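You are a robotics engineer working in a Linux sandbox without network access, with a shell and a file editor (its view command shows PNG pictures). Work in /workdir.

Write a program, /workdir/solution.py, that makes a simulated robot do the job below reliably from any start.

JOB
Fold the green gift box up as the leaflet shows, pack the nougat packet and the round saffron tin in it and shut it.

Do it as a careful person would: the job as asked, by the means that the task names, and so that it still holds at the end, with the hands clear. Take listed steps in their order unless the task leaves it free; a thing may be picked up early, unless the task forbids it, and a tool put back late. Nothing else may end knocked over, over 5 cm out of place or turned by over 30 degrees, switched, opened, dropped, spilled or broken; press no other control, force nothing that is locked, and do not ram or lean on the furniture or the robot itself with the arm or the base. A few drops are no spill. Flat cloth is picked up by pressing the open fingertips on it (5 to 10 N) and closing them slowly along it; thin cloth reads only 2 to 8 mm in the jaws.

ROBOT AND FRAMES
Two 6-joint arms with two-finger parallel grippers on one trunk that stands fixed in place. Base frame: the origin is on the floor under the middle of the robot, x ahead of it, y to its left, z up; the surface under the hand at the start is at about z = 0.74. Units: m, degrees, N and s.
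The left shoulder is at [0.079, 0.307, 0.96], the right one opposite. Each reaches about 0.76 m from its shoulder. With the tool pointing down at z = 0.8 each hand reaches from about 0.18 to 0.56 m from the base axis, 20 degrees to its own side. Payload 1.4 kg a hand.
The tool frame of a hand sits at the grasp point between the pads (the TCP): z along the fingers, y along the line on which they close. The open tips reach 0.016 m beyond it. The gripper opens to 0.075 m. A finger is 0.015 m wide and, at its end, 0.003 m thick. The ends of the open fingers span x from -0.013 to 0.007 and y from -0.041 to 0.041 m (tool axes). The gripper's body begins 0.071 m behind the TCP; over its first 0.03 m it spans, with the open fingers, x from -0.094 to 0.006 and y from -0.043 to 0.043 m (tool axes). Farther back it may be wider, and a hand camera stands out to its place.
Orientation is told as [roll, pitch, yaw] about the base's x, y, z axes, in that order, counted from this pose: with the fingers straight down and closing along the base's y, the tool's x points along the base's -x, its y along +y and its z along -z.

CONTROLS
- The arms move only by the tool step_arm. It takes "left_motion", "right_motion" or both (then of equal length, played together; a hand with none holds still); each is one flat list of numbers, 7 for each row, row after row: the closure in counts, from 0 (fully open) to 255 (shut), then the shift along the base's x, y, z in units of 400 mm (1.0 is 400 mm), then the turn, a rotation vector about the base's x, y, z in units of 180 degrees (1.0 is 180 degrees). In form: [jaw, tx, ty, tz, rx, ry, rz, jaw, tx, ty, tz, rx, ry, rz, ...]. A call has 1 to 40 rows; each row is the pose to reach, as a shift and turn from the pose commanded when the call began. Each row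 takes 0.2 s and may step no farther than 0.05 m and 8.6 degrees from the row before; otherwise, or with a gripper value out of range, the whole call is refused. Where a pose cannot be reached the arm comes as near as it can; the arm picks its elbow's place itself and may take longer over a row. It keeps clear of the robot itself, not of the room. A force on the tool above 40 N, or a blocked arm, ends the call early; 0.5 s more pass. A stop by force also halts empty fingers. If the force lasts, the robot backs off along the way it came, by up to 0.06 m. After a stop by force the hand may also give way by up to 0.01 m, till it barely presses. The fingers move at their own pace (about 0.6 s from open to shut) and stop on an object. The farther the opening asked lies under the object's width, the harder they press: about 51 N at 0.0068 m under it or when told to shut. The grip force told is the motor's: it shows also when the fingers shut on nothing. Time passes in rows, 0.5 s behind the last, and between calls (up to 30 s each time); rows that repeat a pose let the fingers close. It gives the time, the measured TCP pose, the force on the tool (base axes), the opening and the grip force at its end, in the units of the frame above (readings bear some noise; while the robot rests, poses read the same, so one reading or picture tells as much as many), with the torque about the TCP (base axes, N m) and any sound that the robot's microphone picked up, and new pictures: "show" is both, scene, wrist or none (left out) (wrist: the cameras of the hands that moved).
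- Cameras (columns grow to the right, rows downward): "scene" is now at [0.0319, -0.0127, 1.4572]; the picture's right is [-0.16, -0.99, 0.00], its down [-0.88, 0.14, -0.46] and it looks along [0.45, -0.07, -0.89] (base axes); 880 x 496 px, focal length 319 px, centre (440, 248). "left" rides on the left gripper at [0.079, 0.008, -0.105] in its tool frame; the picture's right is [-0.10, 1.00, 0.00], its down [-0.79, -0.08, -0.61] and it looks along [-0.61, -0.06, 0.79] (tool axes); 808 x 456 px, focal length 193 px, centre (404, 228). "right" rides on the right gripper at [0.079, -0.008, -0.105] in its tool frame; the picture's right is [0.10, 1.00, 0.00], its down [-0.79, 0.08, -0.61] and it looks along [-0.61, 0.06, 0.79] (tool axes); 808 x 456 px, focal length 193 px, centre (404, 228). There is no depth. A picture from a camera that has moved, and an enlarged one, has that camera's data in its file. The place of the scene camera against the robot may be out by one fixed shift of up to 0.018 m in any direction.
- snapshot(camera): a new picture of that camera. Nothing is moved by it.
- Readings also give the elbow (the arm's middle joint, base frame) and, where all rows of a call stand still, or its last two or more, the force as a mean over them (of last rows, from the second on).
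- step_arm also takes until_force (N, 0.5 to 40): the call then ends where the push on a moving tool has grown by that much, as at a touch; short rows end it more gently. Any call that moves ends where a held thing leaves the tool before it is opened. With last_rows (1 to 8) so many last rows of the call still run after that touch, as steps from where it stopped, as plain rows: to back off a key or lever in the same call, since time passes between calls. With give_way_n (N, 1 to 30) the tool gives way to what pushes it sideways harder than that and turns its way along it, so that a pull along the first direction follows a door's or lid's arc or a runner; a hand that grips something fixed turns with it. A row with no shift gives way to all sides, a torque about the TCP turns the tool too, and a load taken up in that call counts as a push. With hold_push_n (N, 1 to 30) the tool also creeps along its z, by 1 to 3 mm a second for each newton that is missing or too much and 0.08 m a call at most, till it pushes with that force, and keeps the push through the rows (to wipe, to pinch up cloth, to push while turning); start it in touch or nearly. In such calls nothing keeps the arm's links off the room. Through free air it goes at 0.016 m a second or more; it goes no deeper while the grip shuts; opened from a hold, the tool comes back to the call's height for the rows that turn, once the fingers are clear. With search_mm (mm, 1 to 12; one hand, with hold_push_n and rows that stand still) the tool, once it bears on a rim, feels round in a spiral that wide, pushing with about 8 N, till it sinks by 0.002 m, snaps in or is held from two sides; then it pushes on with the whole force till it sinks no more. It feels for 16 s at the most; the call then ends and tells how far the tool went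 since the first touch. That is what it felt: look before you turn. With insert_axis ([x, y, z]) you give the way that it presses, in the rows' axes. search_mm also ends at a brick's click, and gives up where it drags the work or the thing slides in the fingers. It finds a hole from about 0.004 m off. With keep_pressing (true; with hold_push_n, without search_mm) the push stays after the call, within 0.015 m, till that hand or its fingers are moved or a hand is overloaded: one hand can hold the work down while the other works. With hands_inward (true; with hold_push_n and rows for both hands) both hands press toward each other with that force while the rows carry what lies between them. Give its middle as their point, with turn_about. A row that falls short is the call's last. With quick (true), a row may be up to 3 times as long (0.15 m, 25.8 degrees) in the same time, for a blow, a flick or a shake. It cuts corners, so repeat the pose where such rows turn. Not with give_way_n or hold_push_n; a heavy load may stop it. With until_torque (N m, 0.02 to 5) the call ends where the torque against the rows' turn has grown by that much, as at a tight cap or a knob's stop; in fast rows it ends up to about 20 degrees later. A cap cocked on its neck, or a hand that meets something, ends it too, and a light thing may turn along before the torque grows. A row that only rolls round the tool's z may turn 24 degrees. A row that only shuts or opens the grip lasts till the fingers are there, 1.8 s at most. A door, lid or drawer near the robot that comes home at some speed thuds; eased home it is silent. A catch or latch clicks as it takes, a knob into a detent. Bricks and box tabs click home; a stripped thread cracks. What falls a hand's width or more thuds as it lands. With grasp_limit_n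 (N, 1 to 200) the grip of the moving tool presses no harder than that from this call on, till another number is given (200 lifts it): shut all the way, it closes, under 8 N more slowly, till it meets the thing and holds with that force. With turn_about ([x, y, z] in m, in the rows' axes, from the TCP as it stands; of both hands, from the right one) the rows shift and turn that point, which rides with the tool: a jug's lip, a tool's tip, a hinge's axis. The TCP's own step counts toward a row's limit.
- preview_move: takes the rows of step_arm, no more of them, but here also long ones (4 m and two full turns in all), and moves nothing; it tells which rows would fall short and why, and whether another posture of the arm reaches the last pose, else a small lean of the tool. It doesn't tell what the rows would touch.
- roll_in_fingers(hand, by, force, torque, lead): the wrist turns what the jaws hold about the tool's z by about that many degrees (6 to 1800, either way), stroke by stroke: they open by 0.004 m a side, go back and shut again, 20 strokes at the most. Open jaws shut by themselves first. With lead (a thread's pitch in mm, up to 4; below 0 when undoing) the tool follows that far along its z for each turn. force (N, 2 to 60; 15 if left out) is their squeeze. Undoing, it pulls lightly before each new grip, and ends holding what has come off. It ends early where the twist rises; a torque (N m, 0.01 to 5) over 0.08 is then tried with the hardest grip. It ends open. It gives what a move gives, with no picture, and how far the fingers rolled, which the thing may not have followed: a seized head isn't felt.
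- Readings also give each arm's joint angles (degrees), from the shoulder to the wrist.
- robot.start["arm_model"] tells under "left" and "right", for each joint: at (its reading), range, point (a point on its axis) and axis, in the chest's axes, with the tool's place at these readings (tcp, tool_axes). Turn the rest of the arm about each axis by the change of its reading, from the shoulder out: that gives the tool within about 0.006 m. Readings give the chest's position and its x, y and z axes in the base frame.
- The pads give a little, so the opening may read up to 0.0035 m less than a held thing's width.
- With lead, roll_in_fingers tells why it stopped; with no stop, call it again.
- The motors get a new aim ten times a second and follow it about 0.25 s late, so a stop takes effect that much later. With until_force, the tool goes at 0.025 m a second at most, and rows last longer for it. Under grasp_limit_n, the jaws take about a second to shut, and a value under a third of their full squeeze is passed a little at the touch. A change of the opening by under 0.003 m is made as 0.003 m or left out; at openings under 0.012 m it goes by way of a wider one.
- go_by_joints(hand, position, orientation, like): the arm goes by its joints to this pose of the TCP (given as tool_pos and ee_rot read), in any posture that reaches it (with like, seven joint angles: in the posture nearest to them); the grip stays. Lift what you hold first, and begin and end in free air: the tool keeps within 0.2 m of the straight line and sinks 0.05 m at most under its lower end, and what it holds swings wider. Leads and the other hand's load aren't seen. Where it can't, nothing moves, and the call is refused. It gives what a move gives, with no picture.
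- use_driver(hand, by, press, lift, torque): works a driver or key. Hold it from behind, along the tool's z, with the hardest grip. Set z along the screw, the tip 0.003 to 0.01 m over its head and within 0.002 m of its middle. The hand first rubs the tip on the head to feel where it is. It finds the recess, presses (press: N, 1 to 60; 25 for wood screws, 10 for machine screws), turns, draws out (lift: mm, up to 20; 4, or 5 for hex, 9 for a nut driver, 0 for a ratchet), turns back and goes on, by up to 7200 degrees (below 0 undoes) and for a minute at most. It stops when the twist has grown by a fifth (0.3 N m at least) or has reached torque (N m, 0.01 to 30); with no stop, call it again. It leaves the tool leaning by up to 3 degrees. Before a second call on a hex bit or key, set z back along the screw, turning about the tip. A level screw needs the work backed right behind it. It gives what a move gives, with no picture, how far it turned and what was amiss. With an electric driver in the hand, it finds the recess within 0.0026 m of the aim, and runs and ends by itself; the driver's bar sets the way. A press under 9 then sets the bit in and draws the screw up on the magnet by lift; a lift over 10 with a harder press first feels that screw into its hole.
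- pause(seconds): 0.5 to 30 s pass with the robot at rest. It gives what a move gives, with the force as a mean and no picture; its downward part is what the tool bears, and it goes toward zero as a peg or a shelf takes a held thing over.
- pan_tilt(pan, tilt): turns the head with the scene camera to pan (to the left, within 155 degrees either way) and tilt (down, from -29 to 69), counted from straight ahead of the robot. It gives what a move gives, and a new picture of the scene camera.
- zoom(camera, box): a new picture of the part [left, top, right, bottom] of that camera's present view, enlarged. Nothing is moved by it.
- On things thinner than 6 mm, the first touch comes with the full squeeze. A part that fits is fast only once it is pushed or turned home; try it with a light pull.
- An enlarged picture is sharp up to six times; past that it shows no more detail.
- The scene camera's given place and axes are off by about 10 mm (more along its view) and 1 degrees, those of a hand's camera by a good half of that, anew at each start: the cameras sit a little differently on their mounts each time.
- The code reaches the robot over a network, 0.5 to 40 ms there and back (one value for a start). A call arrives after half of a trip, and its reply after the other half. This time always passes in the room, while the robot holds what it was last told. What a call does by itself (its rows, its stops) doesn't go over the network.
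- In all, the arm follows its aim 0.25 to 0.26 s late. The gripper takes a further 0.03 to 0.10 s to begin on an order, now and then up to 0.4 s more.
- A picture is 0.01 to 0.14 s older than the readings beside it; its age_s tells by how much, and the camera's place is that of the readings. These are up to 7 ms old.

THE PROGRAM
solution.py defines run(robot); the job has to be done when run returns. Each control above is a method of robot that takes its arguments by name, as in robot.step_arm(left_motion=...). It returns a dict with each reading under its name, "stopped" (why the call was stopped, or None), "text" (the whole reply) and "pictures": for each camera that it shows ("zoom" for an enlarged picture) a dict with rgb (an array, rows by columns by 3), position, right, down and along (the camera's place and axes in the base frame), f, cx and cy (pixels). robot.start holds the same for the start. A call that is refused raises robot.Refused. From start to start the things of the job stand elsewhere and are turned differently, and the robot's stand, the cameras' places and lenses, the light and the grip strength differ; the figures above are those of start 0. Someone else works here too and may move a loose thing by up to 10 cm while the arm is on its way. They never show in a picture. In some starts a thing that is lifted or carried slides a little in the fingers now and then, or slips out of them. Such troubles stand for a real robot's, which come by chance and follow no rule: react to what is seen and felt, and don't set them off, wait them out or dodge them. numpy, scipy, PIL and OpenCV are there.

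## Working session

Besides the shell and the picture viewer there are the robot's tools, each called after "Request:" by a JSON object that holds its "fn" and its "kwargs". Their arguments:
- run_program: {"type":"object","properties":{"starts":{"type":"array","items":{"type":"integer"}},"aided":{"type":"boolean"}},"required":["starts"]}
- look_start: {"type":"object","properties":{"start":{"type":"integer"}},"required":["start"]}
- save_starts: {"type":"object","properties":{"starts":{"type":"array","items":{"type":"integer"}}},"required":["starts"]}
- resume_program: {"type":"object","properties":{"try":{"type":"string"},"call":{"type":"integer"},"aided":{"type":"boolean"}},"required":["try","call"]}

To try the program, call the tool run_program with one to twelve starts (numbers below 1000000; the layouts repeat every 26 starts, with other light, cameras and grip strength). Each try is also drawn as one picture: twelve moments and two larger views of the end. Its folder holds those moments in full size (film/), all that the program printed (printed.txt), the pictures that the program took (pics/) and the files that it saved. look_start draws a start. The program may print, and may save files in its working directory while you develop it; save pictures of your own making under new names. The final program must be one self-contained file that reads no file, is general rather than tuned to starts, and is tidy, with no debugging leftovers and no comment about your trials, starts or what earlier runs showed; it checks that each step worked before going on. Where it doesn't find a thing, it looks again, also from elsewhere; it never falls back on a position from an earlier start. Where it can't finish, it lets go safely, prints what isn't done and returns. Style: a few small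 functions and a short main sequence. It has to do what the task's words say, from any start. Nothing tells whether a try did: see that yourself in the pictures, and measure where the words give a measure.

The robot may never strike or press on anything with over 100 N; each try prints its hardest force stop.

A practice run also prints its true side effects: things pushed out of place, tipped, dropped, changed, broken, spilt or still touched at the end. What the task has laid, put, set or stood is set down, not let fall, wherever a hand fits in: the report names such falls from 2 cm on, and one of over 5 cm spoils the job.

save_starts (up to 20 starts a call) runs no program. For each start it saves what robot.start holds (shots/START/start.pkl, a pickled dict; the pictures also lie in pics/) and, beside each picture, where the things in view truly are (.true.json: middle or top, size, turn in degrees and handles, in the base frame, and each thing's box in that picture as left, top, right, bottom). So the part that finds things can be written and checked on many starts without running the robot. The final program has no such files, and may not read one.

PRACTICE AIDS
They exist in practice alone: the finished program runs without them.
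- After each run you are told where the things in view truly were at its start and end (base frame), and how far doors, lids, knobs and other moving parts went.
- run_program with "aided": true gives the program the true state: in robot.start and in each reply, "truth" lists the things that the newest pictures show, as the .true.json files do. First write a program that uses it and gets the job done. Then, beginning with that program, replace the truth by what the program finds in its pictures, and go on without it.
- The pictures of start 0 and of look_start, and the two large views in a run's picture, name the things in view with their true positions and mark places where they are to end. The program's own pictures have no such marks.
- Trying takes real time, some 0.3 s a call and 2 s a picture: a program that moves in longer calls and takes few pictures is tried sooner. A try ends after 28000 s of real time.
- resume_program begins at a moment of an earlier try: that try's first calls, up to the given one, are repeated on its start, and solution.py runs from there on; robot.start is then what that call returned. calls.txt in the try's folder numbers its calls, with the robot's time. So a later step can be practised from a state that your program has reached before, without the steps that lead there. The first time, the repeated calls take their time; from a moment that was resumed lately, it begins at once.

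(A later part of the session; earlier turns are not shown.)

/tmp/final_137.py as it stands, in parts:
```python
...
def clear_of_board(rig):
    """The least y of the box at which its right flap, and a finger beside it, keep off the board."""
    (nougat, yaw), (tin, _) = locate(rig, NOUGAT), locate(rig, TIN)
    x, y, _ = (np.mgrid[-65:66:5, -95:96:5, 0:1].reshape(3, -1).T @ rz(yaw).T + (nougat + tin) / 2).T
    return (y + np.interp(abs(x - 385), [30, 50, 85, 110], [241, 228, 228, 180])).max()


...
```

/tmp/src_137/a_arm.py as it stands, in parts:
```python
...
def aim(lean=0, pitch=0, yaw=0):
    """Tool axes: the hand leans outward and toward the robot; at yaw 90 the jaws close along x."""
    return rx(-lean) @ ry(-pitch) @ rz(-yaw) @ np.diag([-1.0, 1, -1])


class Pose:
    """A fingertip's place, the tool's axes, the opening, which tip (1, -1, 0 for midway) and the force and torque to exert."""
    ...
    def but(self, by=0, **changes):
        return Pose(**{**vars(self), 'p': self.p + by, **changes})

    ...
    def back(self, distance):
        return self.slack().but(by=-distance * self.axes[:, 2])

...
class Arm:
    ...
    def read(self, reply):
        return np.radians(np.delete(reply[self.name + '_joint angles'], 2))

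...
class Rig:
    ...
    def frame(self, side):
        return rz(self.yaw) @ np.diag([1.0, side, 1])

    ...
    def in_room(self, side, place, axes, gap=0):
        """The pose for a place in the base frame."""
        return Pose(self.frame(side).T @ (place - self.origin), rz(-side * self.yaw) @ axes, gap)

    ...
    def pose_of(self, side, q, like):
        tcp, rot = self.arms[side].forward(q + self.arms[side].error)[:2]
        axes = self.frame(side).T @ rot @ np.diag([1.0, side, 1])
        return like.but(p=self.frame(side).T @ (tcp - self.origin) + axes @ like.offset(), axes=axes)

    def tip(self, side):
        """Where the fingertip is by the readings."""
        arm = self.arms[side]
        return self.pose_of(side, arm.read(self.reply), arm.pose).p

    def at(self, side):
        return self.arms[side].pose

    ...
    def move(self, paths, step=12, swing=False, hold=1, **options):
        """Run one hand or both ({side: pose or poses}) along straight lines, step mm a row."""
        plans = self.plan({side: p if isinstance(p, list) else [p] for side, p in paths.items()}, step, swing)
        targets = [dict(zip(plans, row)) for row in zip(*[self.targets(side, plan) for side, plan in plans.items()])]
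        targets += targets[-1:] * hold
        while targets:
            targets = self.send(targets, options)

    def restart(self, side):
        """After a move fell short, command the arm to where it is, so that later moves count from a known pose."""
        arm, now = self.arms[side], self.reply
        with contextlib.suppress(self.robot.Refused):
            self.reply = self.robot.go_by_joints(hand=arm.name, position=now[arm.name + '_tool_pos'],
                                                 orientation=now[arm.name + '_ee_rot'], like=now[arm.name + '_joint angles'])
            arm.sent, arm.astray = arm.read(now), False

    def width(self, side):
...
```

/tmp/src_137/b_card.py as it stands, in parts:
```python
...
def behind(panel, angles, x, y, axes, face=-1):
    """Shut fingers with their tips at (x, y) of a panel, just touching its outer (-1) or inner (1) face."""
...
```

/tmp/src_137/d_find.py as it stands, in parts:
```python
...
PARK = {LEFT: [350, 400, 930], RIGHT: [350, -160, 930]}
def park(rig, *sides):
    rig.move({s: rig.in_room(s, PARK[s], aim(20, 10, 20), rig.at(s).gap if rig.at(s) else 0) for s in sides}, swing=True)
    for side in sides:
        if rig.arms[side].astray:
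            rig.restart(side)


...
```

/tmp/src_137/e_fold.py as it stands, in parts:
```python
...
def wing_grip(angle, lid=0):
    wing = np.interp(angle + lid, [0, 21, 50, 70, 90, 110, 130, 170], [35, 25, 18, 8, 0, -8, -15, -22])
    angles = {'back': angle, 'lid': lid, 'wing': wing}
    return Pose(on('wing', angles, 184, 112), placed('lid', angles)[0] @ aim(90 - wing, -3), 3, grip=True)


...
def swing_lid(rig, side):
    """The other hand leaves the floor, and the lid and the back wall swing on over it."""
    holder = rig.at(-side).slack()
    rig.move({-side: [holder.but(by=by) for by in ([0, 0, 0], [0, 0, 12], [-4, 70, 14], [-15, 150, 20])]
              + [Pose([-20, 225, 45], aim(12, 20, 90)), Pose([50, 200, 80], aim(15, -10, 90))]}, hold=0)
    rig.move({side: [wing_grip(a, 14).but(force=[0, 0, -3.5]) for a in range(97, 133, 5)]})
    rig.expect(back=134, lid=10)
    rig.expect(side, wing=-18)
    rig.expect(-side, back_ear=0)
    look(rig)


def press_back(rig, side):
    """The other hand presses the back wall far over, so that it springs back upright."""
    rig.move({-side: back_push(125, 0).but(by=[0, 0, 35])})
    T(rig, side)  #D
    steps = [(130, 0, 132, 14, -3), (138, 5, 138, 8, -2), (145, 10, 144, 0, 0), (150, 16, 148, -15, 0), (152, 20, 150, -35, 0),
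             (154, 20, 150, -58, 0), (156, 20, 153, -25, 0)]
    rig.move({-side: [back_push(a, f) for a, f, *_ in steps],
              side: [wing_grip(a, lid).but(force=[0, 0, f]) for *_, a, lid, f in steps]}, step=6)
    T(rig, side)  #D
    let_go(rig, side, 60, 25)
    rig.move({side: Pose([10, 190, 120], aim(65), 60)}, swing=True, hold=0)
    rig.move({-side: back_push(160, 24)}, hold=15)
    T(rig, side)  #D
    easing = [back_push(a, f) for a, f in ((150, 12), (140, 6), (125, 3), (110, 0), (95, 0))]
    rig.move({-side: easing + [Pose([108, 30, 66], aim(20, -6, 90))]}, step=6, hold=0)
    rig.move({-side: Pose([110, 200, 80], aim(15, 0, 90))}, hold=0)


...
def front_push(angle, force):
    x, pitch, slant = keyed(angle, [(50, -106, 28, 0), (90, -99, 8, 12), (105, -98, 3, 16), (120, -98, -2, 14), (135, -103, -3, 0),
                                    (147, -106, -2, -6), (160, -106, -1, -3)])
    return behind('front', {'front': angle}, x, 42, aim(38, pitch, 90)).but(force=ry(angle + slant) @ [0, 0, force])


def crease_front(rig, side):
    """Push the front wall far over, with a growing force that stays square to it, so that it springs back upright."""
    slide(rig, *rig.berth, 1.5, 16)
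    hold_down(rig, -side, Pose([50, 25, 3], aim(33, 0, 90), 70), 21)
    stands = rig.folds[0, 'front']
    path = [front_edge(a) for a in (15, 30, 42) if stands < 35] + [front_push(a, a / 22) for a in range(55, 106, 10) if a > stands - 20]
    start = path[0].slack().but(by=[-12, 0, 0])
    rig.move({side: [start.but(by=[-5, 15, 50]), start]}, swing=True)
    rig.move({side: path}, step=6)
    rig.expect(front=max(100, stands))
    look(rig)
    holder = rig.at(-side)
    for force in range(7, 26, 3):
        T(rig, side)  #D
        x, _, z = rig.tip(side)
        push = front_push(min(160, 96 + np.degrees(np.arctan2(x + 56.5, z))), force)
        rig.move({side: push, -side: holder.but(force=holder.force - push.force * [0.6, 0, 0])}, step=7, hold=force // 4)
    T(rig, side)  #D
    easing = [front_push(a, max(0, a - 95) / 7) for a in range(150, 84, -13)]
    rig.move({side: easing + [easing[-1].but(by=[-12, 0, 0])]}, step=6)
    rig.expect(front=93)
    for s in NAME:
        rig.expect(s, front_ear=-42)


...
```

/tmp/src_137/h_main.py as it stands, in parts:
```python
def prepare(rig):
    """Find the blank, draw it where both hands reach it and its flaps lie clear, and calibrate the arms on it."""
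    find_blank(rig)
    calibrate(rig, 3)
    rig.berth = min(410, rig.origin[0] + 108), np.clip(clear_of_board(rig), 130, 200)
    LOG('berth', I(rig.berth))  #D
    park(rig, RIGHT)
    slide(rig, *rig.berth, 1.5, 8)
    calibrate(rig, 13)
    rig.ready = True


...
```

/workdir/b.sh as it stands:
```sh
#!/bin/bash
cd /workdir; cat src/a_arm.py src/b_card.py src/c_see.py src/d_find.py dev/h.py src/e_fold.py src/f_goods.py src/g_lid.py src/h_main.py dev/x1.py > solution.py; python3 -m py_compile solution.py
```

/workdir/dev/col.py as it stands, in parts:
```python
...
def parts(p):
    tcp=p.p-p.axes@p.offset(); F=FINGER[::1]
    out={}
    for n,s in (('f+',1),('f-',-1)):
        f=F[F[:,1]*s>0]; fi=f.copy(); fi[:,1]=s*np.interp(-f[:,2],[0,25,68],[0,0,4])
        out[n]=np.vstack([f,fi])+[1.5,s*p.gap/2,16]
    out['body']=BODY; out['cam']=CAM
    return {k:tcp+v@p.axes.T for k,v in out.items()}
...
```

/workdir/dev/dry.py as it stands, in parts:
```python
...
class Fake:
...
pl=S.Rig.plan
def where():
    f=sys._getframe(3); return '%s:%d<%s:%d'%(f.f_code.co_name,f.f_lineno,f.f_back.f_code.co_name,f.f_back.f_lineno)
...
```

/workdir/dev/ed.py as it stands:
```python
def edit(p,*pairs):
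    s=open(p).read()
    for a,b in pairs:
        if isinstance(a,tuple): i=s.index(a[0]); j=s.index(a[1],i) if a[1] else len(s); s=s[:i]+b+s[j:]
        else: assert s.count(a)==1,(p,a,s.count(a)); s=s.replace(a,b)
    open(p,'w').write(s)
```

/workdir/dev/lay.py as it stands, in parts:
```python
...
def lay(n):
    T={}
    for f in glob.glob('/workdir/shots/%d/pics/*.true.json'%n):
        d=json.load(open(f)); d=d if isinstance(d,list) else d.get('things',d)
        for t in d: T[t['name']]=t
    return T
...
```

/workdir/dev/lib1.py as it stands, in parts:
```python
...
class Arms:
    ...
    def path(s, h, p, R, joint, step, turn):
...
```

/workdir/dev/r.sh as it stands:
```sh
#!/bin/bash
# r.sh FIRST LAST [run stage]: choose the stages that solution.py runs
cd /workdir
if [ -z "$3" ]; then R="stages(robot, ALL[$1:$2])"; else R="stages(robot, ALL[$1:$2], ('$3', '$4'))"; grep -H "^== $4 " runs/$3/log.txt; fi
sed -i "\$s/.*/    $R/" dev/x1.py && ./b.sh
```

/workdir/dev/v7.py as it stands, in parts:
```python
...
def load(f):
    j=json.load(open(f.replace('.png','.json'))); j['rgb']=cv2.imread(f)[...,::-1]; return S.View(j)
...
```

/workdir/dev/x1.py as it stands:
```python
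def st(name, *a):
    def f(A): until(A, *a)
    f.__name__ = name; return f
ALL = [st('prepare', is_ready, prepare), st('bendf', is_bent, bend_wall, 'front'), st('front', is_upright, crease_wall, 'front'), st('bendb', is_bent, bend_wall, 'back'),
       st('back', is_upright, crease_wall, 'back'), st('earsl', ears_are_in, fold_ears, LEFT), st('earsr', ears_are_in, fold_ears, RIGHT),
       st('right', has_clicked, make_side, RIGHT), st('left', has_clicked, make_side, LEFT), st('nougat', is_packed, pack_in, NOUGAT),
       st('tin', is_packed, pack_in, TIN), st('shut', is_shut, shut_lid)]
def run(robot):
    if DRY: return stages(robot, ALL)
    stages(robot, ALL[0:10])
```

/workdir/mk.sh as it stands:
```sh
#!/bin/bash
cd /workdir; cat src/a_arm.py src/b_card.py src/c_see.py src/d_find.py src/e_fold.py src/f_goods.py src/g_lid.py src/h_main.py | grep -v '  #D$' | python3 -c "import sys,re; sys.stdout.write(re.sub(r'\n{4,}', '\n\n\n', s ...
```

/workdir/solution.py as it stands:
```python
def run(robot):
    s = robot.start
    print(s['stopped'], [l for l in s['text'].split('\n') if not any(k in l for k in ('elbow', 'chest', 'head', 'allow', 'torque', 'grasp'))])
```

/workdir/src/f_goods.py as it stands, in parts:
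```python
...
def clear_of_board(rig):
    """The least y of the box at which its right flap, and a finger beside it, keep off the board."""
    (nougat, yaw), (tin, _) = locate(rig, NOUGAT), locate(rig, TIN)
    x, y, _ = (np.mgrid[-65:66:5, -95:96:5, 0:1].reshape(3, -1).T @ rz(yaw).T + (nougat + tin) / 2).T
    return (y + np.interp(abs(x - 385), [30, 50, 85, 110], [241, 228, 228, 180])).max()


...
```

Request:
{"fn": "resume_program", "kwargs": {"try": "137_start110", "call": 92}}

```text
start 110: the program ran to its end; ended at 278 s after 0 calls; force stops 0; side effects: gift box front is still touched; gift box back is still touched; picture: runs/140_start110/film.png
truly, at the start (base frame, m): green gift box middle [0.345, 0.1, 0.741], turned -90.0 degrees; nougat packet middle [0.468, -0.291, 0.756], turned -55.0 degrees; green gift box inside top [0.349, 0.1, 0.743], turned -90.0 degrees; round saffron tin middle [0.391, -0.344, 0.756], turned -55.0 degrees; sweets board middle [0.428, -0.318, 0.744], turned -55.0 degrees; green gift box right inner wall middle [0.345, -0.088, 0.741], turned to 0.0 degrees (shut 90.0, open 0.0); green gift box right wall top middle [0.345, -0.056, 0.741], turned to 0.0 degrees (shut 90.0, open 0.0); green gift box left inner wall middle [0.345, 0.288, 0.741], turned to 0.0 degrees (shut 90.0, open 0.0); green gift box right outer wall middle [0.345, -0.023, 0.741], turned to -0.0 degrees (shut 90.0, open 0.0); green gift box right back ear middle [0.43, -0.015, 0.741], turned to 0.0 degrees (shut 90.0, open 0.0); green gift box left wall top middle [0.345, 0.256, 0.741], turned to 0.0 degrees (shut 90.0, open 0.0); green gift box right front ear middle [0.26, -0.015, 0.741], turned to -0.0 degrees (shut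 90.0, open 0.0); green gift box left outer wall middle [0.345, 0.223, 0.741], turned to -0.0 degrees (shut 90.0, open 0.0); green gift box right lid wing middle [0.516, -0.004, 0.741], turned to 0.0 degrees (shut 90.0, open 0.0); green gift box left back ear middle [0.43, 0.215, 0.741], turned to 0.0 degrees (shut 90.0, open 0.0); green gift box left front ear middle [0.26, 0.215, 0.741], turned to -0.0 degrees (shut 90.0, open 0.0)
truly, at the end (base frame, m): green gift box middle [0.43, 0.114, 0.742], turned -85.0 degrees; nougat packet middle [0.468, -0.291, 0.756], turned -55.0 degrees; green gift box inside top [0.434, 0.115, 0.743], turned -85.0 degrees; round saffron tin middle [0.391, -0.344, 0.756], turned -55.0 degrees; green gift box front wall middle [0.378, 0.11, 0.77], turned to 99.7 degrees (shut 90.0, open 0.0); green gift box back wall middle [0.515, 0.122, 0.741], turned to 0.0 degrees (shut 90.0, open 0.0); green gift box right front ear middle [0.391, -0.004, 0.769], turned to 8.0 degrees (shut 90.0, open 0.0); green gift box left outer wall middle [0.419, 0.237, 0.742], turned to 0.1 degrees (shut 90.0, open 0.0); green gift box left back ear middle [0.504, 0.236, 0.742], turned to 0.5 degrees (shut 90.0, open 0.0); green gift box right outer wall middle [0.44, -0.008, 0.742], turned to 0.0 degrees (shut 90.0, open 0.0); green gift box left front ear middle [0.368, 0.225, 0.769], turned to 0.0 degrees (shut 90.0, open 0.0); green gift box left wall top middle [0.416, 0.27, 0.742], turned to -0.1 degrees (shut 90.0, open 0.0); green gift box right wall top middle [0.443, -0.041, 0.742], turned to 1.0 degrees (shut 90.0, open 0.0); green gift box lid middle [0.599, 0.129, 0.742], turned to 0.0 degrees (shut 90.0, open 0.0); green gift box right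 back ear middle [0.524, 0.007, 0.742], turned to 0.1 degrees (shut 90.0, open 0.0); green gift box right inner wall middle [0.445, -0.073, 0.742], turned to 0.1 degrees (shut 90.0, open 0.0)
truly, parts that move: green gift box right inner wall turns from 90 (shut) to 0 (open) degrees: 0 at the start, 0 to 0.1 on the way, 0.1 at the end; green gift box right wall top turns from 90 (shut) to 0 (open) degrees: 0 at the start, -0.1 to 1.6 on the way, 1 at the end; green gift box left inner wall turns from 90 (shut) to 0 (open) degrees: 0 at the start, 0 to 0.1 on the way, 0.1 at the end; green gift box right outer wall turns from 90 (shut) to 0 (open) degrees: -0 at the start, -2.1 to 0.1 on the way, 0 at the end; green gift box right back ear turns from 90 (shut) to 0 (open) degrees: 0 at the start, 0 to 0.1 on the way, 0.1 at the end; green gift box left wall top turns from 90 (shut) to 0 (open) degrees: 0 at the start, -0.1 to 0 on the way, -0.1 at the end; green gift box right front ear turns from 90 (shut) to 0 (open) degrees: -0 at the start, -0 to 42.4 on the way, 8 at the end; green gift box left outer wall turns from 90 (shut) to 0 (open) degrees: -0 at the start, -0 to 0.5 on the way, 0.1 at the end
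None ['clock: 278.2', 'left_tool_pos: [0.4526, 0.1422, 0.7641]', 'left_ee_rot: [1.4, -34.1, -91.2]', 'left_ft_force: [3.5, -0.2, 0.8]', 'left_mean force: [2.82, 0.08, 1.59]', 'left_grip_width: 0.0697', 'left_joint angles: [14.5, 41.1, 0.0, 101.9, 26.5, 57.4, -73.1]', 'right_tool_pos: [0.3812, 0.0598, 0.7852]', 'right_ee_rot: [0.2, -35.6, 84.8]', 'right_ft_force: [-0.2, 2.6, 0.1]', 'right_mean force: [-0.13, 2.34, 0.22]', 'right_grip_width: 0.0', 'right_joint angles: [43.4, 41.5, 0.0, 97.8, 12.6, 67.2, -35.7]']
```

Request:
{"fn": "resume_program", "kwargs": {"try": "137_start110", "call": 91}}

```text
start 110: the program ran to its end; ended at 276 s after 0 calls; force stops 0; side effects: gift box is still touched; gift box front is still touched; picture: runs/141_start110/film.png
truly, at the start (base frame, m): green gift box middle [0.345, 0.1, 0.741], turned -90.0 degrees; nougat packet middle [0.468, -0.291, 0.756], turned -55.0 degrees; green gift box inside top [0.349, 0.1, 0.743], turned -90.0 degrees; round saffron tin middle [0.391, -0.344, 0.756], turned -55.0 degrees; sweets board middle [0.428, -0.318, 0.744], turned -55.0 degrees; green gift box right inner wall middle [0.345, -0.088, 0.741], turned to 0.0 degrees (shut 90.0, open 0.0); green gift box right wall top middle [0.345, -0.056, 0.741], turned to 0.0 degrees (shut 90.0, open 0.0); green gift box left inner wall middle [0.345, 0.288, 0.741], turned to 0.0 degrees (shut 90.0, open 0.0); green gift box right outer wall middle [0.345, -0.023, 0.741], turned to -0.0 degrees (shut 90.0, open 0.0); green gift box right back ear middle [0.43, -0.015, 0.741], turned to 0.0 degrees (shut 90.0, open 0.0); green gift box left wall top middle [0.345, 0.256, 0.741], turned to 0.0 degrees (shut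 90.0, open 0.0); green gift box right front ear middle [0.26, -0.015, 0.741], turned to -0.0 degrees (shut 90.0, open 0.0); green gift box left outer wall middle [0.345, 0.223, 0.741], turned to -0.0 degrees (shut 90.0, open 0.0); green gift box right lid wing middle [0.516, -0.004, 0.741], turned to 0.0 degrees (shut 90.0, open 0.0); green gift box left back ear middle [0.43, 0.215, 0.741], turned to 0.0 degrees (shut 90.0, open 0.0); green gift box left front ear middle [0.26, 0.215, 0.741], turned to -0.0 degrees (shut 90.0, open 0.0)
truly, at the end (base frame, m): green gift box middle [0.413, 0.119, 0.742], turned -91.0 degrees; nougat packet middle [0.468, -0.291, 0.756], turned -55.0 degrees; green gift box inside top [0.417, 0.119, 0.743], turned -91.0 degrees; round saffron tin middle [0.391, -0.344, 0.756], turned -55.0 degrees; green gift box front wall middle [0.367, 0.12, 0.769], turned to 112.7 degrees (shut 90.0, open 0.0); green gift box back wall middle [0.499, 0.118, 0.742], turned to -0.0 degrees (shut 90.0, open 0.0); green gift box right front ear middle [0.367, 0.005, 0.767], turned to 4.6 degrees (shut 90.0, open 0.0); green gift box left back ear middle [0.499, 0.233, 0.742], turned to 0.5 degrees (shut 90.0, open 0.0); green gift box right outer wall middle [0.411, -0.004, 0.742], turned to -0.3 degrees (shut 90.0, open 0.0); green gift box left outer wall middle [0.414, 0.242, 0.742], turned to 0.5 degrees (shut 90.0, open 0.0); green gift box left front ear middle [0.369, 0.235, 0.767], turned to 0.0 degrees (shut 90.0, open 0.0); green gift box lid middle [0.583, 0.117, 0.742], turned to 0.0 degrees (shut 90.0, open 0.0); green gift box right wall top middle [0.41, -0.037, 0.742], turned to 1.3 degrees (shut 90.0, open 0.0); green gift box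 left wall top middle [0.415, 0.275, 0.742], turned to -0.1 degrees (shut 90.0, open 0.0); green gift box left lid wing middle [0.585, 0.22, 0.742], turned to 0.5 degrees (shut 90.0, open 0.0); green gift box right back ear middle [0.496, 0.003, 0.742], turned to 0.1 degrees (shut 90.0, open 0.0)
truly, parts that move: green gift box right inner wall turns from 90 (shut) to 0 (open) degrees: 0 at the start, 0 to 0.1 on the way, 0.1 at the end; green gift box right wall top turns from 90 (shut) to 0 (open) degrees: 0 at the start, -0.1 to 1.6 on the way, 1.3 at the end; green gift box left inner wall turns from 90 (shut) to 0 (open) degrees: 0 at the start, 0 to 0.1 on the way, 0.1 at the end; green gift box right outer wall turns from 90 (shut) to 0 (open) degrees: -0 at the start, -2.1 to 0.1 on the way, -0.3 at the end; green gift box right back ear turns from 90 (shut) to 0 (open) degrees: 0 at the start, 0 to 0.1 on the way, 0.1 at the end; green gift box left wall top turns from 90 (shut) to 0 (open) degrees: 0 at the start, -0.1 to 0 on the way, -0.1 at the end; green gift box right front ear turns from 90 (shut) to 0 (open) degrees: -0 at the start, -0 to 42.4 on the way, 4.6 at the end; green gift box left outer wall turns from 90 (shut) to 0 (open) degrees: -0 at the start, -0 to 0.5 on the way, 0.5 at the end
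None ['clock: 276.4', 'left_tool_pos: [0.4587, 0.1415, 0.7637]', 'left_ee_rot: [3.2, -34.2, -92.4]', 'left_ft_force: [2.0, -0.1, 2.7]', 'left_mean force: [1.2, 0.47, 3.88]', 'left_grip_width: 0.0697', 'left_joint angles: [14.5, 41.3, 0.0, 101.8, 25.1, 57.6, -73.4]', 'right_tool_pos: [0.3706, 0.0697, 0.7896]', 'right_ee_rot: [5.8, -37.5, 84.5]', 'right_ft_force: [-6.2, -1.2, 3.8]', 'right_mean force: [-6.25, -1.53, 3.98]', 'right_grip_width: 0.0', 'right_joint angles: [43.3, 42.6, 0.0, 95.1, 16.0, 61.7, -36.4]']
```

Request:
{"fn": "resume_program", "kwargs": {"try": "137_start110", "call": 90}}

```text
start 110: the program ran to its end; ended at 274 s after 0 calls; force stops 0; side effects: gift box is still touched; gift box front is still touched; gift box back is still touched; picture: runs/142_start110/film.png
truly, at the start (base frame, m): green gift box middle [0.345, 0.1, 0.741], turned -90.0 degrees; nougat packet middle [0.468, -0.291, 0.756], turned -55.0 degrees; green gift box inside top [0.349, 0.1, 0.743], turned -90.0 degrees; round saffron tin middle [0.391, -0.344, 0.756], turned -55.0 degrees; sweets board middle [0.428, -0.318, 0.744], turned -55.0 degrees; green gift box right inner wall middle [0.345, -0.088, 0.741], turned to 0.0 degrees (shut 90.0, open 0.0); green gift box right wall top middle [0.345, -0.056, 0.741], turned to 0.0 degrees (shut 90.0, open 0.0); green gift box left inner wall middle [0.345, 0.288, 0.741], turned to 0.0 degrees (shut 90.0, open 0.0); green gift box right outer wall middle [0.345, -0.023, 0.741], turned to -0.0 degrees (shut 90.0, open 0.0); green gift box right back ear middle [0.43, -0.015, 0.741], turned to 0.0 degrees (shut 90.0, open 0.0); green gift box left wall top middle [0.345, 0.256, 0.741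], turned to 0.0 degrees (shut 90.0, open 0.0); green gift box right front ear middle [0.26, -0.015, 0.741], turned to -0.0 degrees (shut 90.0, open 0.0); green gift box left outer wall middle [0.345, 0.223, 0.741], turned to -0.0 degrees (shut 90.0, open 0.0); green gift box right lid wing middle [0.516, -0.004, 0.741], turned to 0.0 degrees (shut 90.0, open 0.0); green gift box left back ear middle [0.43, 0.215, 0.741], turned to 0.0 degrees (shut 90.0, open 0.0); green gift box left front ear middle [0.26, 0.215, 0.741], turned to -0.0 degrees (shut 90.0, open 0.0)
truly, at the end (base frame, m): green gift box middle [0.413, 0.119, 0.742], turned -91.0 degrees; nougat packet middle [0.468, -0.291, 0.756], turned -55.0 degrees; green gift box inside top [0.417, 0.119, 0.743], turned -91.0 degrees; round saffron tin middle [0.391, -0.344, 0.756], turned -55.0 degrees; green gift box back wall middle [0.499, 0.118, 0.742], turned to -0.0 degrees (shut 90.0, open 0.0); green gift box front wall middle [0.37, 0.12, 0.767], turned to 119.2 degrees (shut 90.0, open 0.0); green gift box right front ear middle [0.37, 0.005, 0.766], turned to 4.6 degrees (shut 90.0, open 0.0); green gift box left back ear middle [0.499, 0.233, 0.742], turned to 0.5 degrees (shut 90.0, open 0.0); green gift box right outer wall middle [0.411, -0.004, 0.742], turned to -1.2 degrees (shut 90.0, open 0.0); green gift box left outer wall middle [0.415, 0.242, 0.742], turned to 0.5 degrees (shut 90.0, open 0.0); green gift box left front ear middle [0.372, 0.235, 0.766], turned to 0.0 degrees (shut 90.0, open 0.0); green gift box lid middle [0.583, 0.117, 0.742], turned to 0.0 degrees (shut 90.0, open 0.0); green gift box right wall top middle [0.41, -0.037, 0.742], turned to 1.6 degrees (shut 90.0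, open 0.0); green gift box left wall top middle [0.415, 0.275, 0.742], turned to -0.1 degrees (shut 90.0, open 0.0); green gift box left lid wing middle [0.585, 0.22, 0.742], turned to 0.5 degrees (shut 90.0, open 0.0); green gift box right back ear middle [0.496, 0.003, 0.743], turned to 0.0 degrees (shut 90.0, open 0.0)
truly, parts that move: green gift box right inner wall turns from 90 (shut) to 0 (open) degrees: 0 at the start, 0 to 0.1 on the way, 0.1 at the end; green gift box right wall top turns from 90 (shut) to 0 (open) degrees: 0 at the start, -0.1 to 1.6 on the way, 1.6 at the end; green gift box left inner wall turns from 90 (shut) to 0 (open) degrees: 0 at the start, 0 to 0.1 on the way, 0.1 at the end; green gift box right outer wall turns from 90 (shut) to 0 (open) degrees: -0 at the start, -2.1 to 0.1 on the way, -1.2 at the end; green gift box right back ear turns from 90 (shut) to 0 (open) degrees: 0 at the start, 0 to 0 on the way, 0 at the end; green gift box left wall top turns from 90 (shut) to 0 (open) degrees: 0 at the start, -0.1 to 0 on the way, -0.1 at the end; green gift box right front ear turns from 90 (shut) to 0 (open) degrees: -0 at the start, -0 to 42.4 on the way, 4.6 at the end; green gift box left outer wall turns from 90 (shut) to 0 (open) degrees: -0 at the start, -0 to 0.5 on the way, 0.5 at the end
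None ['clock: 274.4', 'left_tool_pos: [0.4531, 0.1434, 0.7574]', 'left_ee_rot: [1.7, -33.5, -91.5]', 'left_ft_force: [7.6, -1.9, 14.5]', 'left_mean force: [6.43, -0.95, 17.8]', 'left_grip_width: 0.0697', 'left_joint angles: [14.6, 42.0, 0.0, 102.1, 25.4, 57.9, -73.4]', 'right_tool_pos: [0.3763, 0.0693, 0.7919]', 'right_ee_rot: [0.2, -37.9, 85.4]', 'right_ft_force: [-7.8, 0.3, 3.5]', 'right_mean force: [-8.18, -0.05, 4.2]', 'right_grip_width: 0.0', 'right_joint angles: [44.1, 40.5, 0.0, 98.9, 10.4, 65.9, -34.7]']
```

```bash
cd /workdir && cat dev/lay.py; python3 - <<'E'
import sys; sys.path.insert(0,'dev')
from ed import edit
edit('src/e_fold.py',
("""    return behind('front', {'front': angle}, x, 42, aim(38, pitch, 90))""","""    return behind('front', {'front': angle}, x, 44, aim(43, pitch, 90))"""),
("""Pose([50, 25, 3], aim(33, 0, 90), 70), 21)""","""Pose([58, 27, 3], aim(35, 0, 90), 64), 21)"""),
("""    holder = rig.at(-side)
    for force in range(7, 26, 3):""","""    for force in range(7, 26, 3):"""),
("""        push = front_push(min(160, 96 + np.degrees(np.arctan2(x + 56.5, z))), force)
        rig.move({side: push, -side: holder.but(force=holder.force - push.force * [0.6, 0, 0])}, step=7, hold=force // 4)
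""","""        rig.move({side: front_push(min(160, 96 + np.degrees(np.arctan2(x + 56.5, z))), force)}, step=7, hold=force // 4)
"""))
edit('src/d_find.py',
("""    rig.move({s: rig.in_room(s, PARK[s], aim(20, 10, 20), rig.at(s).gap if rig.at(s) else 0) for s in sides}, swing=True)
    for side in sides:
        if rig.arms[side].astray:
            rig.restart(side)
""","""    poses = {s: rig.in_room(s, PARK[s], aim(20, 10, 20), rig.at(s).gap if rig.at(s) else 0) for s in sides}
    rig.move(poses, swing=True)
    for side, pose in poses.items():
        if np.linalg.norm(rig.tip(side) - pose.p) > 9: LOG('  park', side, I(rig.tip(side) - pose.p))  #D
        if rig.arms[side].astray or np.linalg.norm(rig.tip(side) - pose.p) > 18:
            rig.restart(side)
            rig.move({side: pose}, swing=True)
"""))
edit('src/a_arm.py',
("""        \"\"\"After a move fell short, command the arm to where it is, so that later moves count from a known pose.\"\"\"""",
 """        \"\"\"Command an arm that has strayed to where it is, so that later moves count from a known pose.\"\"\""""),
("""            arm.sent, arm.astray = arm.read(now), False
""","""            arm.sent, arm.wanted, arm.astray = arm.read(now), arm.read(now), False
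"""))
E
grep -n "restart" -A8 src/a_arm.py | head -20; python3 -c "
import json;d=json.load(open('shots/3/pics/000_scene.true.json'))
for t in (d if isinstance(d,list) else d['things']):
    if not t['name'].startswith('green'): print(t)"
```

```text
import json,glob,numpy as np
def lay(n):
    T={}
    for f in glob.glob('/workdir/shots/%d/pics/*.true.json'%n):
        d=json.load(open(f)); d=d if isinstance(d,list) else d.get('things',d)
        for t in d: T[t['name']]=t
    return T
if __name__=='__main__':
  for n in range(26):
    T=lay(n); c=lambda k:(np.round(np.array(T[k]['centre'][:2])*1000).astype(int).tolist(),T[k]['yaw']) if k in T else None
    b=c('green gift box'); s=c('sweets board'); g=''
    if s:
        a=np.radians(s[1]); R=np.array([[np.cos(a),-np.sin(a)],[np.sin(a),np.cos(a)]]); sz=np.array(T['sweets board']['size'][:2])*500
        P=np.array([R@(sz*k)+s[0] for k in ([1,1],[1,-1],[-1,1],[-1,-1])]); i=P[:,1].argmax(); g='corner %s gap %.0f'%(P[i].round(),b[0][1]-218-P[i,1])
    print(n,b,s,c('nougat packet'),c('round saffron tin'),g)
276:    def restart(self, side):
277-        """Command an arm that has strayed to where it is, so that later moves count from a known pose."""
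278-        arm, now = self.arms[side], self.reply
279-        with contextlib.suppress(self.robot.Refused):
280-            self.reply = self.robot.go_by_joints(hand=arm.name, position=now[arm.name + '_tool_pos'],
281-                                                 orientation=now[arm.name + '_ee_rot'], like=now[arm.name + '_joint angles'])
282-            arm.sent, arm.wanted, arm.astray = arm.read(now), arm.read(now), False
283-
284-    def width(self, side):
{'name': 'nougat packet', 'centre': [0.398, -0.141, 0.756], 'size': [0.09, 0.052, 0.017], 'yaw': 9.0, 'tilt': 0, 'foot_top_z': [0.748, 0.765], 'box': [487, 203, 521, 247]}
{'name': 'round saffron tin', 'centre': [0.413, -0.233, 0.756], 'size': [0.052, 0.051, 0.017], 'yaw': 9.0, 'tilt': 0, 'foot_top_z': [0.748, 0.765], 'box': [533, 206, 559, 231]}
```

```bash
cd /workdir && dev/r.sh 0 99 && cat > dev/goods.py <<'E'
"""least clearance of the right hand to the goods and the board, per layout, up to the packing"""
import sys,os; sys.path.insert(0,'/workdir/dev'); sys.path.insert(0,'/workdir')
lays=[int(a) for a in sys.argv[1:]]; sys.argv=sys.argv[:1]
src=open('/workdir/dev/dry.py').read().split("CHK=os.environ")[0]; exec(src)
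from lay import lay
S.clear_of_board=type(S.slide)(REAL.__code__,vars(S)) if 0 else None
import re; code=open('/workdir/solution.py').read(); exec(re.search(r'def clear_of_board.*?\n\n\n',code,re.S)[0],vars(S))
def plan(A,paths,step,swing):
    out=pl(A,paths,step,swing)
    if -1 in out and not any(f.name=='pack_in' for f in traceback.extract_stack()):
        for q,p in out[-1][::2]+out[-1][-1:]:
            P=col.parts(A.pose_of(-1,q,p))
            for k,v in P.items():
                w=A.origin+v@A.frame(-1).T
                for n,(c,yaw,h) in G.items():
                    d=np.linalg.norm(np.maximum(np.abs((w-c)@S.rz(yaw))-h,0),axis=1).min()
                    key=where()+' '+k+'/'+n
                    if d<LIM: W[key]=min(d,W.get(key,99))
    return out
import traceback
LIM=float(os.environ.get('LIM',14)); S.Rig.plan=plan
def loc(A,name):
    if name in A.laid: return A.origin+[8,-S.ACROSS[name],20],0
    g=G[name[:3]]; return g[0]+[0,0,8.5],(g[1]+90)%180-90
S.locate=loc
for n in lays:
    T=lay(n); c=lambda k:np.array(T[k]['centre'])*1000; yaw=T['nougat packet']['yaw']
    G={'nou':(c('nougat packet'),yaw,[45,26,8.5]),'saf':(c('round saffron tin'),yaw,[24,24,8.5])}
    G['board']=(np.r_[(c('nougat packet')+c('round saffron tin'))[:2]/2,744],yaw,[65,95,4]); W={}
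    F=Fake([*c('green gift box')[:2],740.]); B=[]
    ob=S.slide
    def sl(A,*a): B.append(np.round(A.berth)); ob(A,*a)
    S.slide=sl
    with contextlib.redirect_stdout(io.StringIO()),contextlib.redirect_stderr(io.StringIO()): S.run(F)
    S.slide=ob
    print(n,B[0],'; '.join('%s %.0f'%kv for kv in W.items()))
E
time python3 dev/goods.py 3 12 22 2>&1 | cut -c1-1500; CHK=1 python3 dev/dry.py 410,130 2>&1 | grep -i "crease_front\|FAIL\|^ok"
```

```text
3 [410. 152.] bend_wall:891<until:1468 body/board 10; raise_lid:945<crease_back:985 cam/nou 11; raise_lid:945<crease_back:985 cam/board 14; press_back:970<crease_back:987 cam/nou 5; press_back:970<crease_back:987 cam/board 0; let_go:769<press_back:973 cam/nou 11; let_go:769<press_back:973 cam/board 5; let_go:770<press_back:973 cam/nou 0; let_go:770<press_back:973 cam/board 7; press_back:974<crease_back:987 cam/nou 0; press_back:974<crease_back:987 cam/board 0; pry:843<raise_side:1105 f+/board 11; get_under:862<raise_side:1107 f+/nou 0; get_under:862<raise_side:1107 f+/board 3; get_under:862<raise_side:1107 f-/nou 9; get_under:862<raise_side:1107 f-/board 6; get_under:862<raise_side:1107 body/nou 8; get_under:865<raise_side:1107 f+/nou 0; get_under:865<raise_side:1107 f+/board 5; get_under:865<raise_side:1107 f-/nou 11; get_under:865<raise_side:1107 f-/board 8; get_under:865<raise_side:1107 body/nou 10; get_under:867<raise_side:1107 f+/nou 5; get_under:867<raise_side:1107 f+/board 11; get_under:867<raise_side:1107 f-/board 14; get_under:867<raise_side:1107 body/nou 13; raise_side:1108<make_side:1171 body/nou 11; flatten_wing:1350<fold_wings:1378 cam/nou 3; flatten_wing:1352<fold_wings:1378 cam/nou 2; flatten_wing:1354<fold_wings:1378 cam/nou 2; flatten_wing:1355<fold_wings:1378 cam/nou 6; fold_wings:1379<shut_lid:1424 cam/nou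 6; flatten_wing:1352<fold_wings:1382 cam/nou 6; flatten_wing:1354<fold_wings:1382 cam/nou 6; fold_wings:1385<shut_lid:1424 cam/nou 3; fold_wings:1385<shu
12 [410. 141.] bend_wall:891<until:1468 body/board 10; bend_wall:891<until:1468 body/nou 13; raise_lid:945<crease_back:985 cam/nou 8; raise_lid:945<crease_back:985 cam/board 14; swing_lid:957<crease_back:986 cam/nou 14; press_back:970<crease_back:987 cam/nou 4; press_back:970<crease_back:987 cam/board 0; let_go:769<press_back:973 cam/nou 11; let_go:769<press_back:973 cam/board 5; let_go:770<press_back:973 cam/nou 0; let_go:770<press_back:973 cam/board 7; press_back:974<crease_back:987 cam/nou 0; press_back:974<crease_back:987 cam/board 0; pry:841<raise_side:1105 f+/board 14; pry:843<raise_side:1105 f+/board 10; get_under:862<raise_side:1107 f+/nou 0; get_under:862<raise_side:1107 f+/board 2; get_under:862<raise_side:1107 f-/nou 9; get_under:862<raise_side:1107 f-/board 5; get_under:862<raise_side:1107 body/nou 14; get_under:865<raise_side:1107 f+/nou 3; get_under:865<raise_side:1107 f+/board 4; get_under:865<raise_side:1107 f-/nou 11; get_under:865<raise_side:1107 f-/board 7; get_under:867<raise_side:1107 f+/nou 8; get_under:867<raise_side:1107 f+/board 10; get_under:867<raise_side:1107 f-/board 13; raise_side:1108<make_side:1171 body/nou 11; flatten_wing:1350<fold_wings:1378 cam/saf 13; flatten_wing:1350<fold_wings:1378 cam/nou 3; flatten_wing:1352<fold_wings:1378 cam/nou 3; flatten_wing:1354<fold_wings:1378 cam/nou 5; flatten_wing:1355<fold_wings:1378 cam/nou 11; fold_wings:1379<shut_lid:1424 cam/nou 11; flatten_wing:1352<fold_wings:1382 cam/nou 11; flatten_wing:1354<fold_w
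22 [410. 139.] press_back:970<crease_back:987 cam/board 0; press_back:974<crease_back:987 cam/board 0; press_back:974<crease_back:987 cam/saf 0; pry:841<raise_side:1105 f+/board 11; pry:843<raise_side:1105 f+/board 6; get_under:862<raise_side:1107 f+/board 0; get_under:862<raise_side:1107 f-/board 4; get_under:862<raise_side:1107 body/saf 10; get_under:865<raise_side:1107 f+/board 2; get_under:865<raise_side:1107 f-/board 5; get_under:865<raise_side:1107 body/saf 12; get_under:867<raise_side:1107 f+/board 8; get_under:867<raise_side:1107 f-/board 12
ok
real	0m13.985s
user	0m13.928s
sys	0m0.126s
```

```bash
cd /workdir && sed -i "s/                for n,(c,yaw,h) in G.items():/                for n,(c,yaw,h) in G.items():\n                    if n!='board' and A.laid: continue/" dev/goods.py && cat > /tmp/pb.py <<'E'
import sys; sys.path.insert(0,'/workdir/dev')
from col import *
def show(n,p):
    P=parts(p); o=[]
    for k in ('cam','body'):
        v=P[k]; lo=v[v[:,2]<32]
        o.append('%s zmin %.0f'%(k,v[:,2].min())+(' low x%.0f..%.0f y%.0f..%.0f'%(lo[:,0].min(),lo[:,0].max(),lo[:,1].min(),lo[:,1].max()) if len(lo) else ''))
    print(n,p.p.round(),' | '.join(o))
for a,l in ((132,14),(138,8),(144,0),(148,-15),(150,-35),(150,-58),(153,-25)): show((a,l),wing_grip(a,l))
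g=wing_grip(153,-25); show('back',g.but(gap=60).back(25)); show('to',Pose([10,190,120],aim(65),60))
under=wing_grip(18).but(grip=False, gap=70, tip=1, p=[180, 110, 12]); show('under',under); show('u40',under.but(by=[0,40,0]))
for a in (21,30,45): show(a,wing_grip(a,(a-20)/5))
E
python3 /tmp/pb.py; LIM=7 python3 dev/goods.py $(seq 0 25) 2>&1 | sed 's/<[a-z_]*:[0-9]*//g' | cut -c1-420
```

```text
(132, 14) [-35. 111.  91.] cam zmin 50 | body zmin 76
(138, 8) [-39. 111.  87.] cam zmin 46 | body zmin 72
(144, 0) [-41. 111.  84.] cam zmin 39 | body zmin 69
(148, -15) [-34. 111.  88.] cam zmin 23 low x30..54 y221..246 | body zmin 73
(150, -35) [-19. 112.  95.] cam zmin 3 low x9..63 y216..262 | body zmin 82
(150, -58) [  3. 112.  99.] cam zmin -3 low x-15..30 y220..264 | body zmin 98
(153, -25) [-33. 111.  87.] cam zmin 13 low x20..58 y218..257 | body zmin 72
back [-28. 135.  91.] cam zmin 18 low x26..57 y244..278 | body zmin 77
to [ 10. 190. 120.] cam zmin 144 | body zmin 114
under [180. 110.  12.] cam zmin 43 | body zmin 40
u40 [180. 150.  12.] cam zmin 43 | body zmin 40
21 [171. 109.  59.] cam zmin 52 | body zmin 54
30 [160. 110.  77.] cam zmin 48 | body zmin 68
45 [135. 111. 102.] cam zmin 36 | body zmin 90
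0 [410. 130.] 
1 [410. 130.] press_back:974 cam/board 1
2 [410. 130.] 
3 [410. 152.] press_back:970 cam/board 0; press_back:970 cam/nou 5; let_go:769 cam/board 5; let_go:770 cam/nou 0; let_go:770 cam/board 7; press_back:974 cam/nou 0; press_back:974 cam/board 0; get_under:862 f+/nou 0; get_under:862 f+/board 3; get_under:862 f-/board 6; get_under:865 f+/nou 0; get_under:865 f+/board 5; get_under:867 f+/nou 5
4 [403. 130.] press_back:974 cam/board 4
5 [410. 173.] press_back:970 cam/board 4
6 [410. 130.] 
7 [410. 130.] press_back:974 cam/board 0
8 [410. 151.] press_back:970 cam/board 3; let_go:770 cam/nou 6; press_back:974 cam/nou 0; press_back:974 cam/board 0
9 [403. 130.] press_back:974 cam/board 0; press_back:974 cam/nou 0
10 [410. 134.] raise_lid:943 f+/nou 0
11 [410. 130.] press_back:974 cam/board 0
12 [410. 141.] press_back:970 cam/board 0; press_back:970 cam/nou 4; let_go:769 cam/board 5; let_go:770 cam/nou 0; let_go:770 cam/board 7; press_back:974 cam/nou 0; press_back:974 cam/board 0; get_under:862 f+/nou 0; get_under:862 f+/board 2; get_under:862 f-/board 5; get_under:865 f+/nou 3; get_under:865 f+/board 4
13 [410. 130.] 
14 [410. 130.] press_back:974 cam/board 0
15 [410. 130.] 
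16 [410. 130.] 
17 [410. 130.] press_back:974 cam/board 0
18 [410. 130.] press_back:974 cam/board 0; press_back:974 cam/saf 2
19 [410. 130.] 
20 [410. 130.] 
21 [410. 158.] 
22 [410. 139.] press_back:970 cam/board 0; press_back:974 cam/board 0; press_back:974 cam/saf 0; pry:843 f+/board 6; get_under:862 f+/board 0; get_under:862 f-/board 4; get_under:865 f+/board 2; get_under:865 f-/board 5
23 [410. 192.] raise_lid:945 cam/nou 7; press_back:970 cam/board 0; press_back:970 cam/nou 5; let_go:769 cam/board 5; let_go:770 cam/nou 0; let_go:770 cam/board 7; press_back:974 cam/nou 0; press_back:974 cam/board 0; press_back:974 cam/saf 0; get_under:862 f+/nou 4; get_under:862 f+/board 5; get_under:865 f+/nou 6
24 [410. 130.] press_back:970 cam/board 0; let_go:769 cam/board 6; let_go:770 cam/board 7; let_go:770 cam/nou 6; press_back:974 cam/nou 1; press_back:974 cam/board 2
25 [403. 130.] 
```

```bash
cd /workdir && python3 - <<'E'
import sys; sys.path.insert(0,'dev')
from ed import edit
edit('src/f_goods.py',
("""    \"\"\"The least y of the box at which its right flap, and a finger beside it, keep off the board.\"\"\"""","""    \"\"\"The least y of the box at which its right flap, and the hand that works beside it, keep off the board.\"\"\""""),
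("""np.interp(abs(x - 385), [30, 50, 85, 110], [241, 228, 228, 180])""","""np.interp(x, [275, 300, 320, 350, 450, 480, 660], [180, 228, 228, 264, 264, 228, 215])"""))
edit('src/e_fold.py',
("""    rig.move({side: Pose([10, 190, 120], aim(65), 60)}, swing=True, hold=0)
""","""    rig.move({side: rig.at(side).but(by=[0, 15, 45])}, hold=0)
    rig.move({side: Pose([10, 190, 135], aim(65), 60)}, swing=True, hold=0)
"""))
edit('src/h_main.py',("130, 200)","130, 210)"))
E
./b.sh; LIM=7 python3 dev/goods.py $(seq 0 25) 2>&1 | sed 's/<[a-z_]*:[0-9]*//g' | cut -c1-420; for b in 410,210 410,175 403,130; do python3 dev/dry.py $b 2>&1 | cut -c1-200 > /tmp/d_$b.txt; done; cat /tmp/d_410,210.txt
```

```text
0 [410. 130.] 
1 [410. 130.] 
2 [410. 130.] 
3 [410. 180.] 
4 [403. 130.] 
Traceback (most recent call last):
  File "/workdir/solution.py", line 1469, in until
    step(rig, *args)
    ~~~~^^^^^^^^^^^^
  File "/workdir/solution.py", line 1177, in make_side
    click_side(rig, side)
    ~~~~~~~~~~^^^^^^^^^^^
  File "/workdir/solution.py", line 1154, in click_side
    rig.move({side: rig.at(side).but(axes=aim(lean, 26), gap=10 - 0.4 * lean, force=[0, 0, -14])}, step=4, hold=2)
    ~~~~~~~~^^^^^^^^^^^^^^^^^^^^^^^^^^^^^^^^^^^^^^^^^^^^^^^^^^^^^^^^^^^^^^^^^^^^^^^^^^^^^^^^^^^^^^^^^^^^^^^^^^^^^^
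  File "/workdir/solution.py", line 270, in move
    plans = self.plan({side: p if isinstance(p, list) else [p] for side, p in paths.items()}, step, swing)
  File "/workdir/dev/goods.py", line 9, in plan
    out=pl(A,paths,step,swing)
  File "/workdir/solution.py", line 209, in plan
    q = self.solve(side, between, q)
  File "/workdir/solution.py", line 191, in solve
    raise Failed('the %s hand cannot reach %s' % (NAME[side], pose.p.round()))
solution.Failed: the right hand cannot reach [-6. 86. 14.]

During handling of the above exception, another exception occurred:

Traceback (most recent call last):
  File "/workdir/dev/goods.py", line 35, in <module>
    with contextlib.redirect_stdout(io.StringIO()),contextlib.redirect_stderr(io.StringIO()): S.run(F)
                                                                                              ~~~~~^^^
  File "/workdir/solution.py", line 1514, in run
    if DRY: return stages(robot, ALL)
                   ~~~~~~^^^^^^^^^^^^
  File "/workdir/solution.py", line 706, in stages
    try: f(A)
         ~^^^
  File "/workdir/solution.py", line 1507, in f
    def f(A): until(A, *a)
              ~~~~~^^^^^^^
  File "/workdir/solution.py", line 1470, in until
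    except (Failed, rig.robot.Refused) as trouble:
    ^^^^^^^^^^^^^^^^^^^^^^^^^^^^^^^^^^^^^^^^^^^^^^
TypeError: catching classes that do not inherit from BaseException is not allowed
[410.0, 210.0, 740.0]
   bend_wall:888<until:1469 rtrunk=5@4/5
   pinch:764<bend_wall:889 rtrunk=5@0/1
   bend_wall:891<until:1469 l inner/cam=2@12/13
   press:741<hold_down:747 l front/body=-1@20/30
   swing_lid:955<crease_back:987 lJ6=2@28/35
   press_back:970<crease_back:988 r table/cam=-4@26/38
   fold_ear:1045<fold_ears:1061 lJ4=2@10/17
   let_go:770<withdraw:779 ltrunk=4@5/6
   square:1080<make_side:1168 r lid/body=-1@7/8 r wing/body=-1@7/8
Traceback (most recent call last):
  File "/workdir/solution.py", line 1469, in until
    step(rig, *args)
    ~~~~^^^^^^^^^^^^
  File "/workdir/solution.py", line 1177, in make_side
    click_side(rig, side)
    ~~~~~~~~~~^^^^^^^^^^^
  File "/workdir/solution.py", line 1154, in click_side
    rig.move({side: rig.at(side).but(axes=aim(lean, 26), gap=10 - 0.4 * lean, force=[0, 0, -14])}, step=4, hold=2)
    ~~~~~~~~^^^^^^^^^^^^^^^^^^^^^^^^^^^^^^^^^^^^^^^^^^^^^^^^^^^^^^^^^^^^^^^^^^^^^^^^^^^^^^^^^^^^^^^^^^^^^^^^^^^^^^
  File "/workdir/solution.py", line 270, in move
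    plans = self.plan({side: p if isinstance(p, list) else [p] for side, p in paths.items()}, step, swing)
  File "/workdir/dev/dry.py", line 12, in plan
    out=pl(A,paths,step,swing); n=len(next(iter(out.values()))); worst={}
  File "/workdir/solution.py", line 209, in plan
    q = self.solve(side, between, q)
  File "/workdir/solution.py", line 191, in solve
    raise Failed('the %s hand cannot reach %s' % (NAME[side], pose.p.round()))
solution.Failed: the right hand cannot reach [-6. 86. 14.]

During handling of the above exception, another exception occurred:

Traceback (most recent call last):
  File "/workdir/dev/dry.py", line 57, in <module>
    with contextlib.redirect_stdout(io.StringIO()): S.run(Fake(b))
                                                    ~~~~~^^^^^^^^^
  File "/workdir/solution.py", line 1514, in run
    if DRY: return stages(robot, ALL)
                   ~~~~~~^^^^^^^^^^^^
  File "/workdir/solution.py", line 706, in stages
    try: f(A)
         ~^^^
  File "/workdir/solution.py", line 1507, in f
    def f(A): until(A, *a)
              ~~~~~^^^^^^^
  File "/workdir/solution.py", line 1470, in until
    except (Failed, rig.robot.Refused) as trouble:
    ^^^^^^^^^^^^^^^^^^^^^^^^^^^^^^^^^^^^^^^^^^^^^^
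TypeError: catching classes that do not inherit from BaseException is not allowed
```

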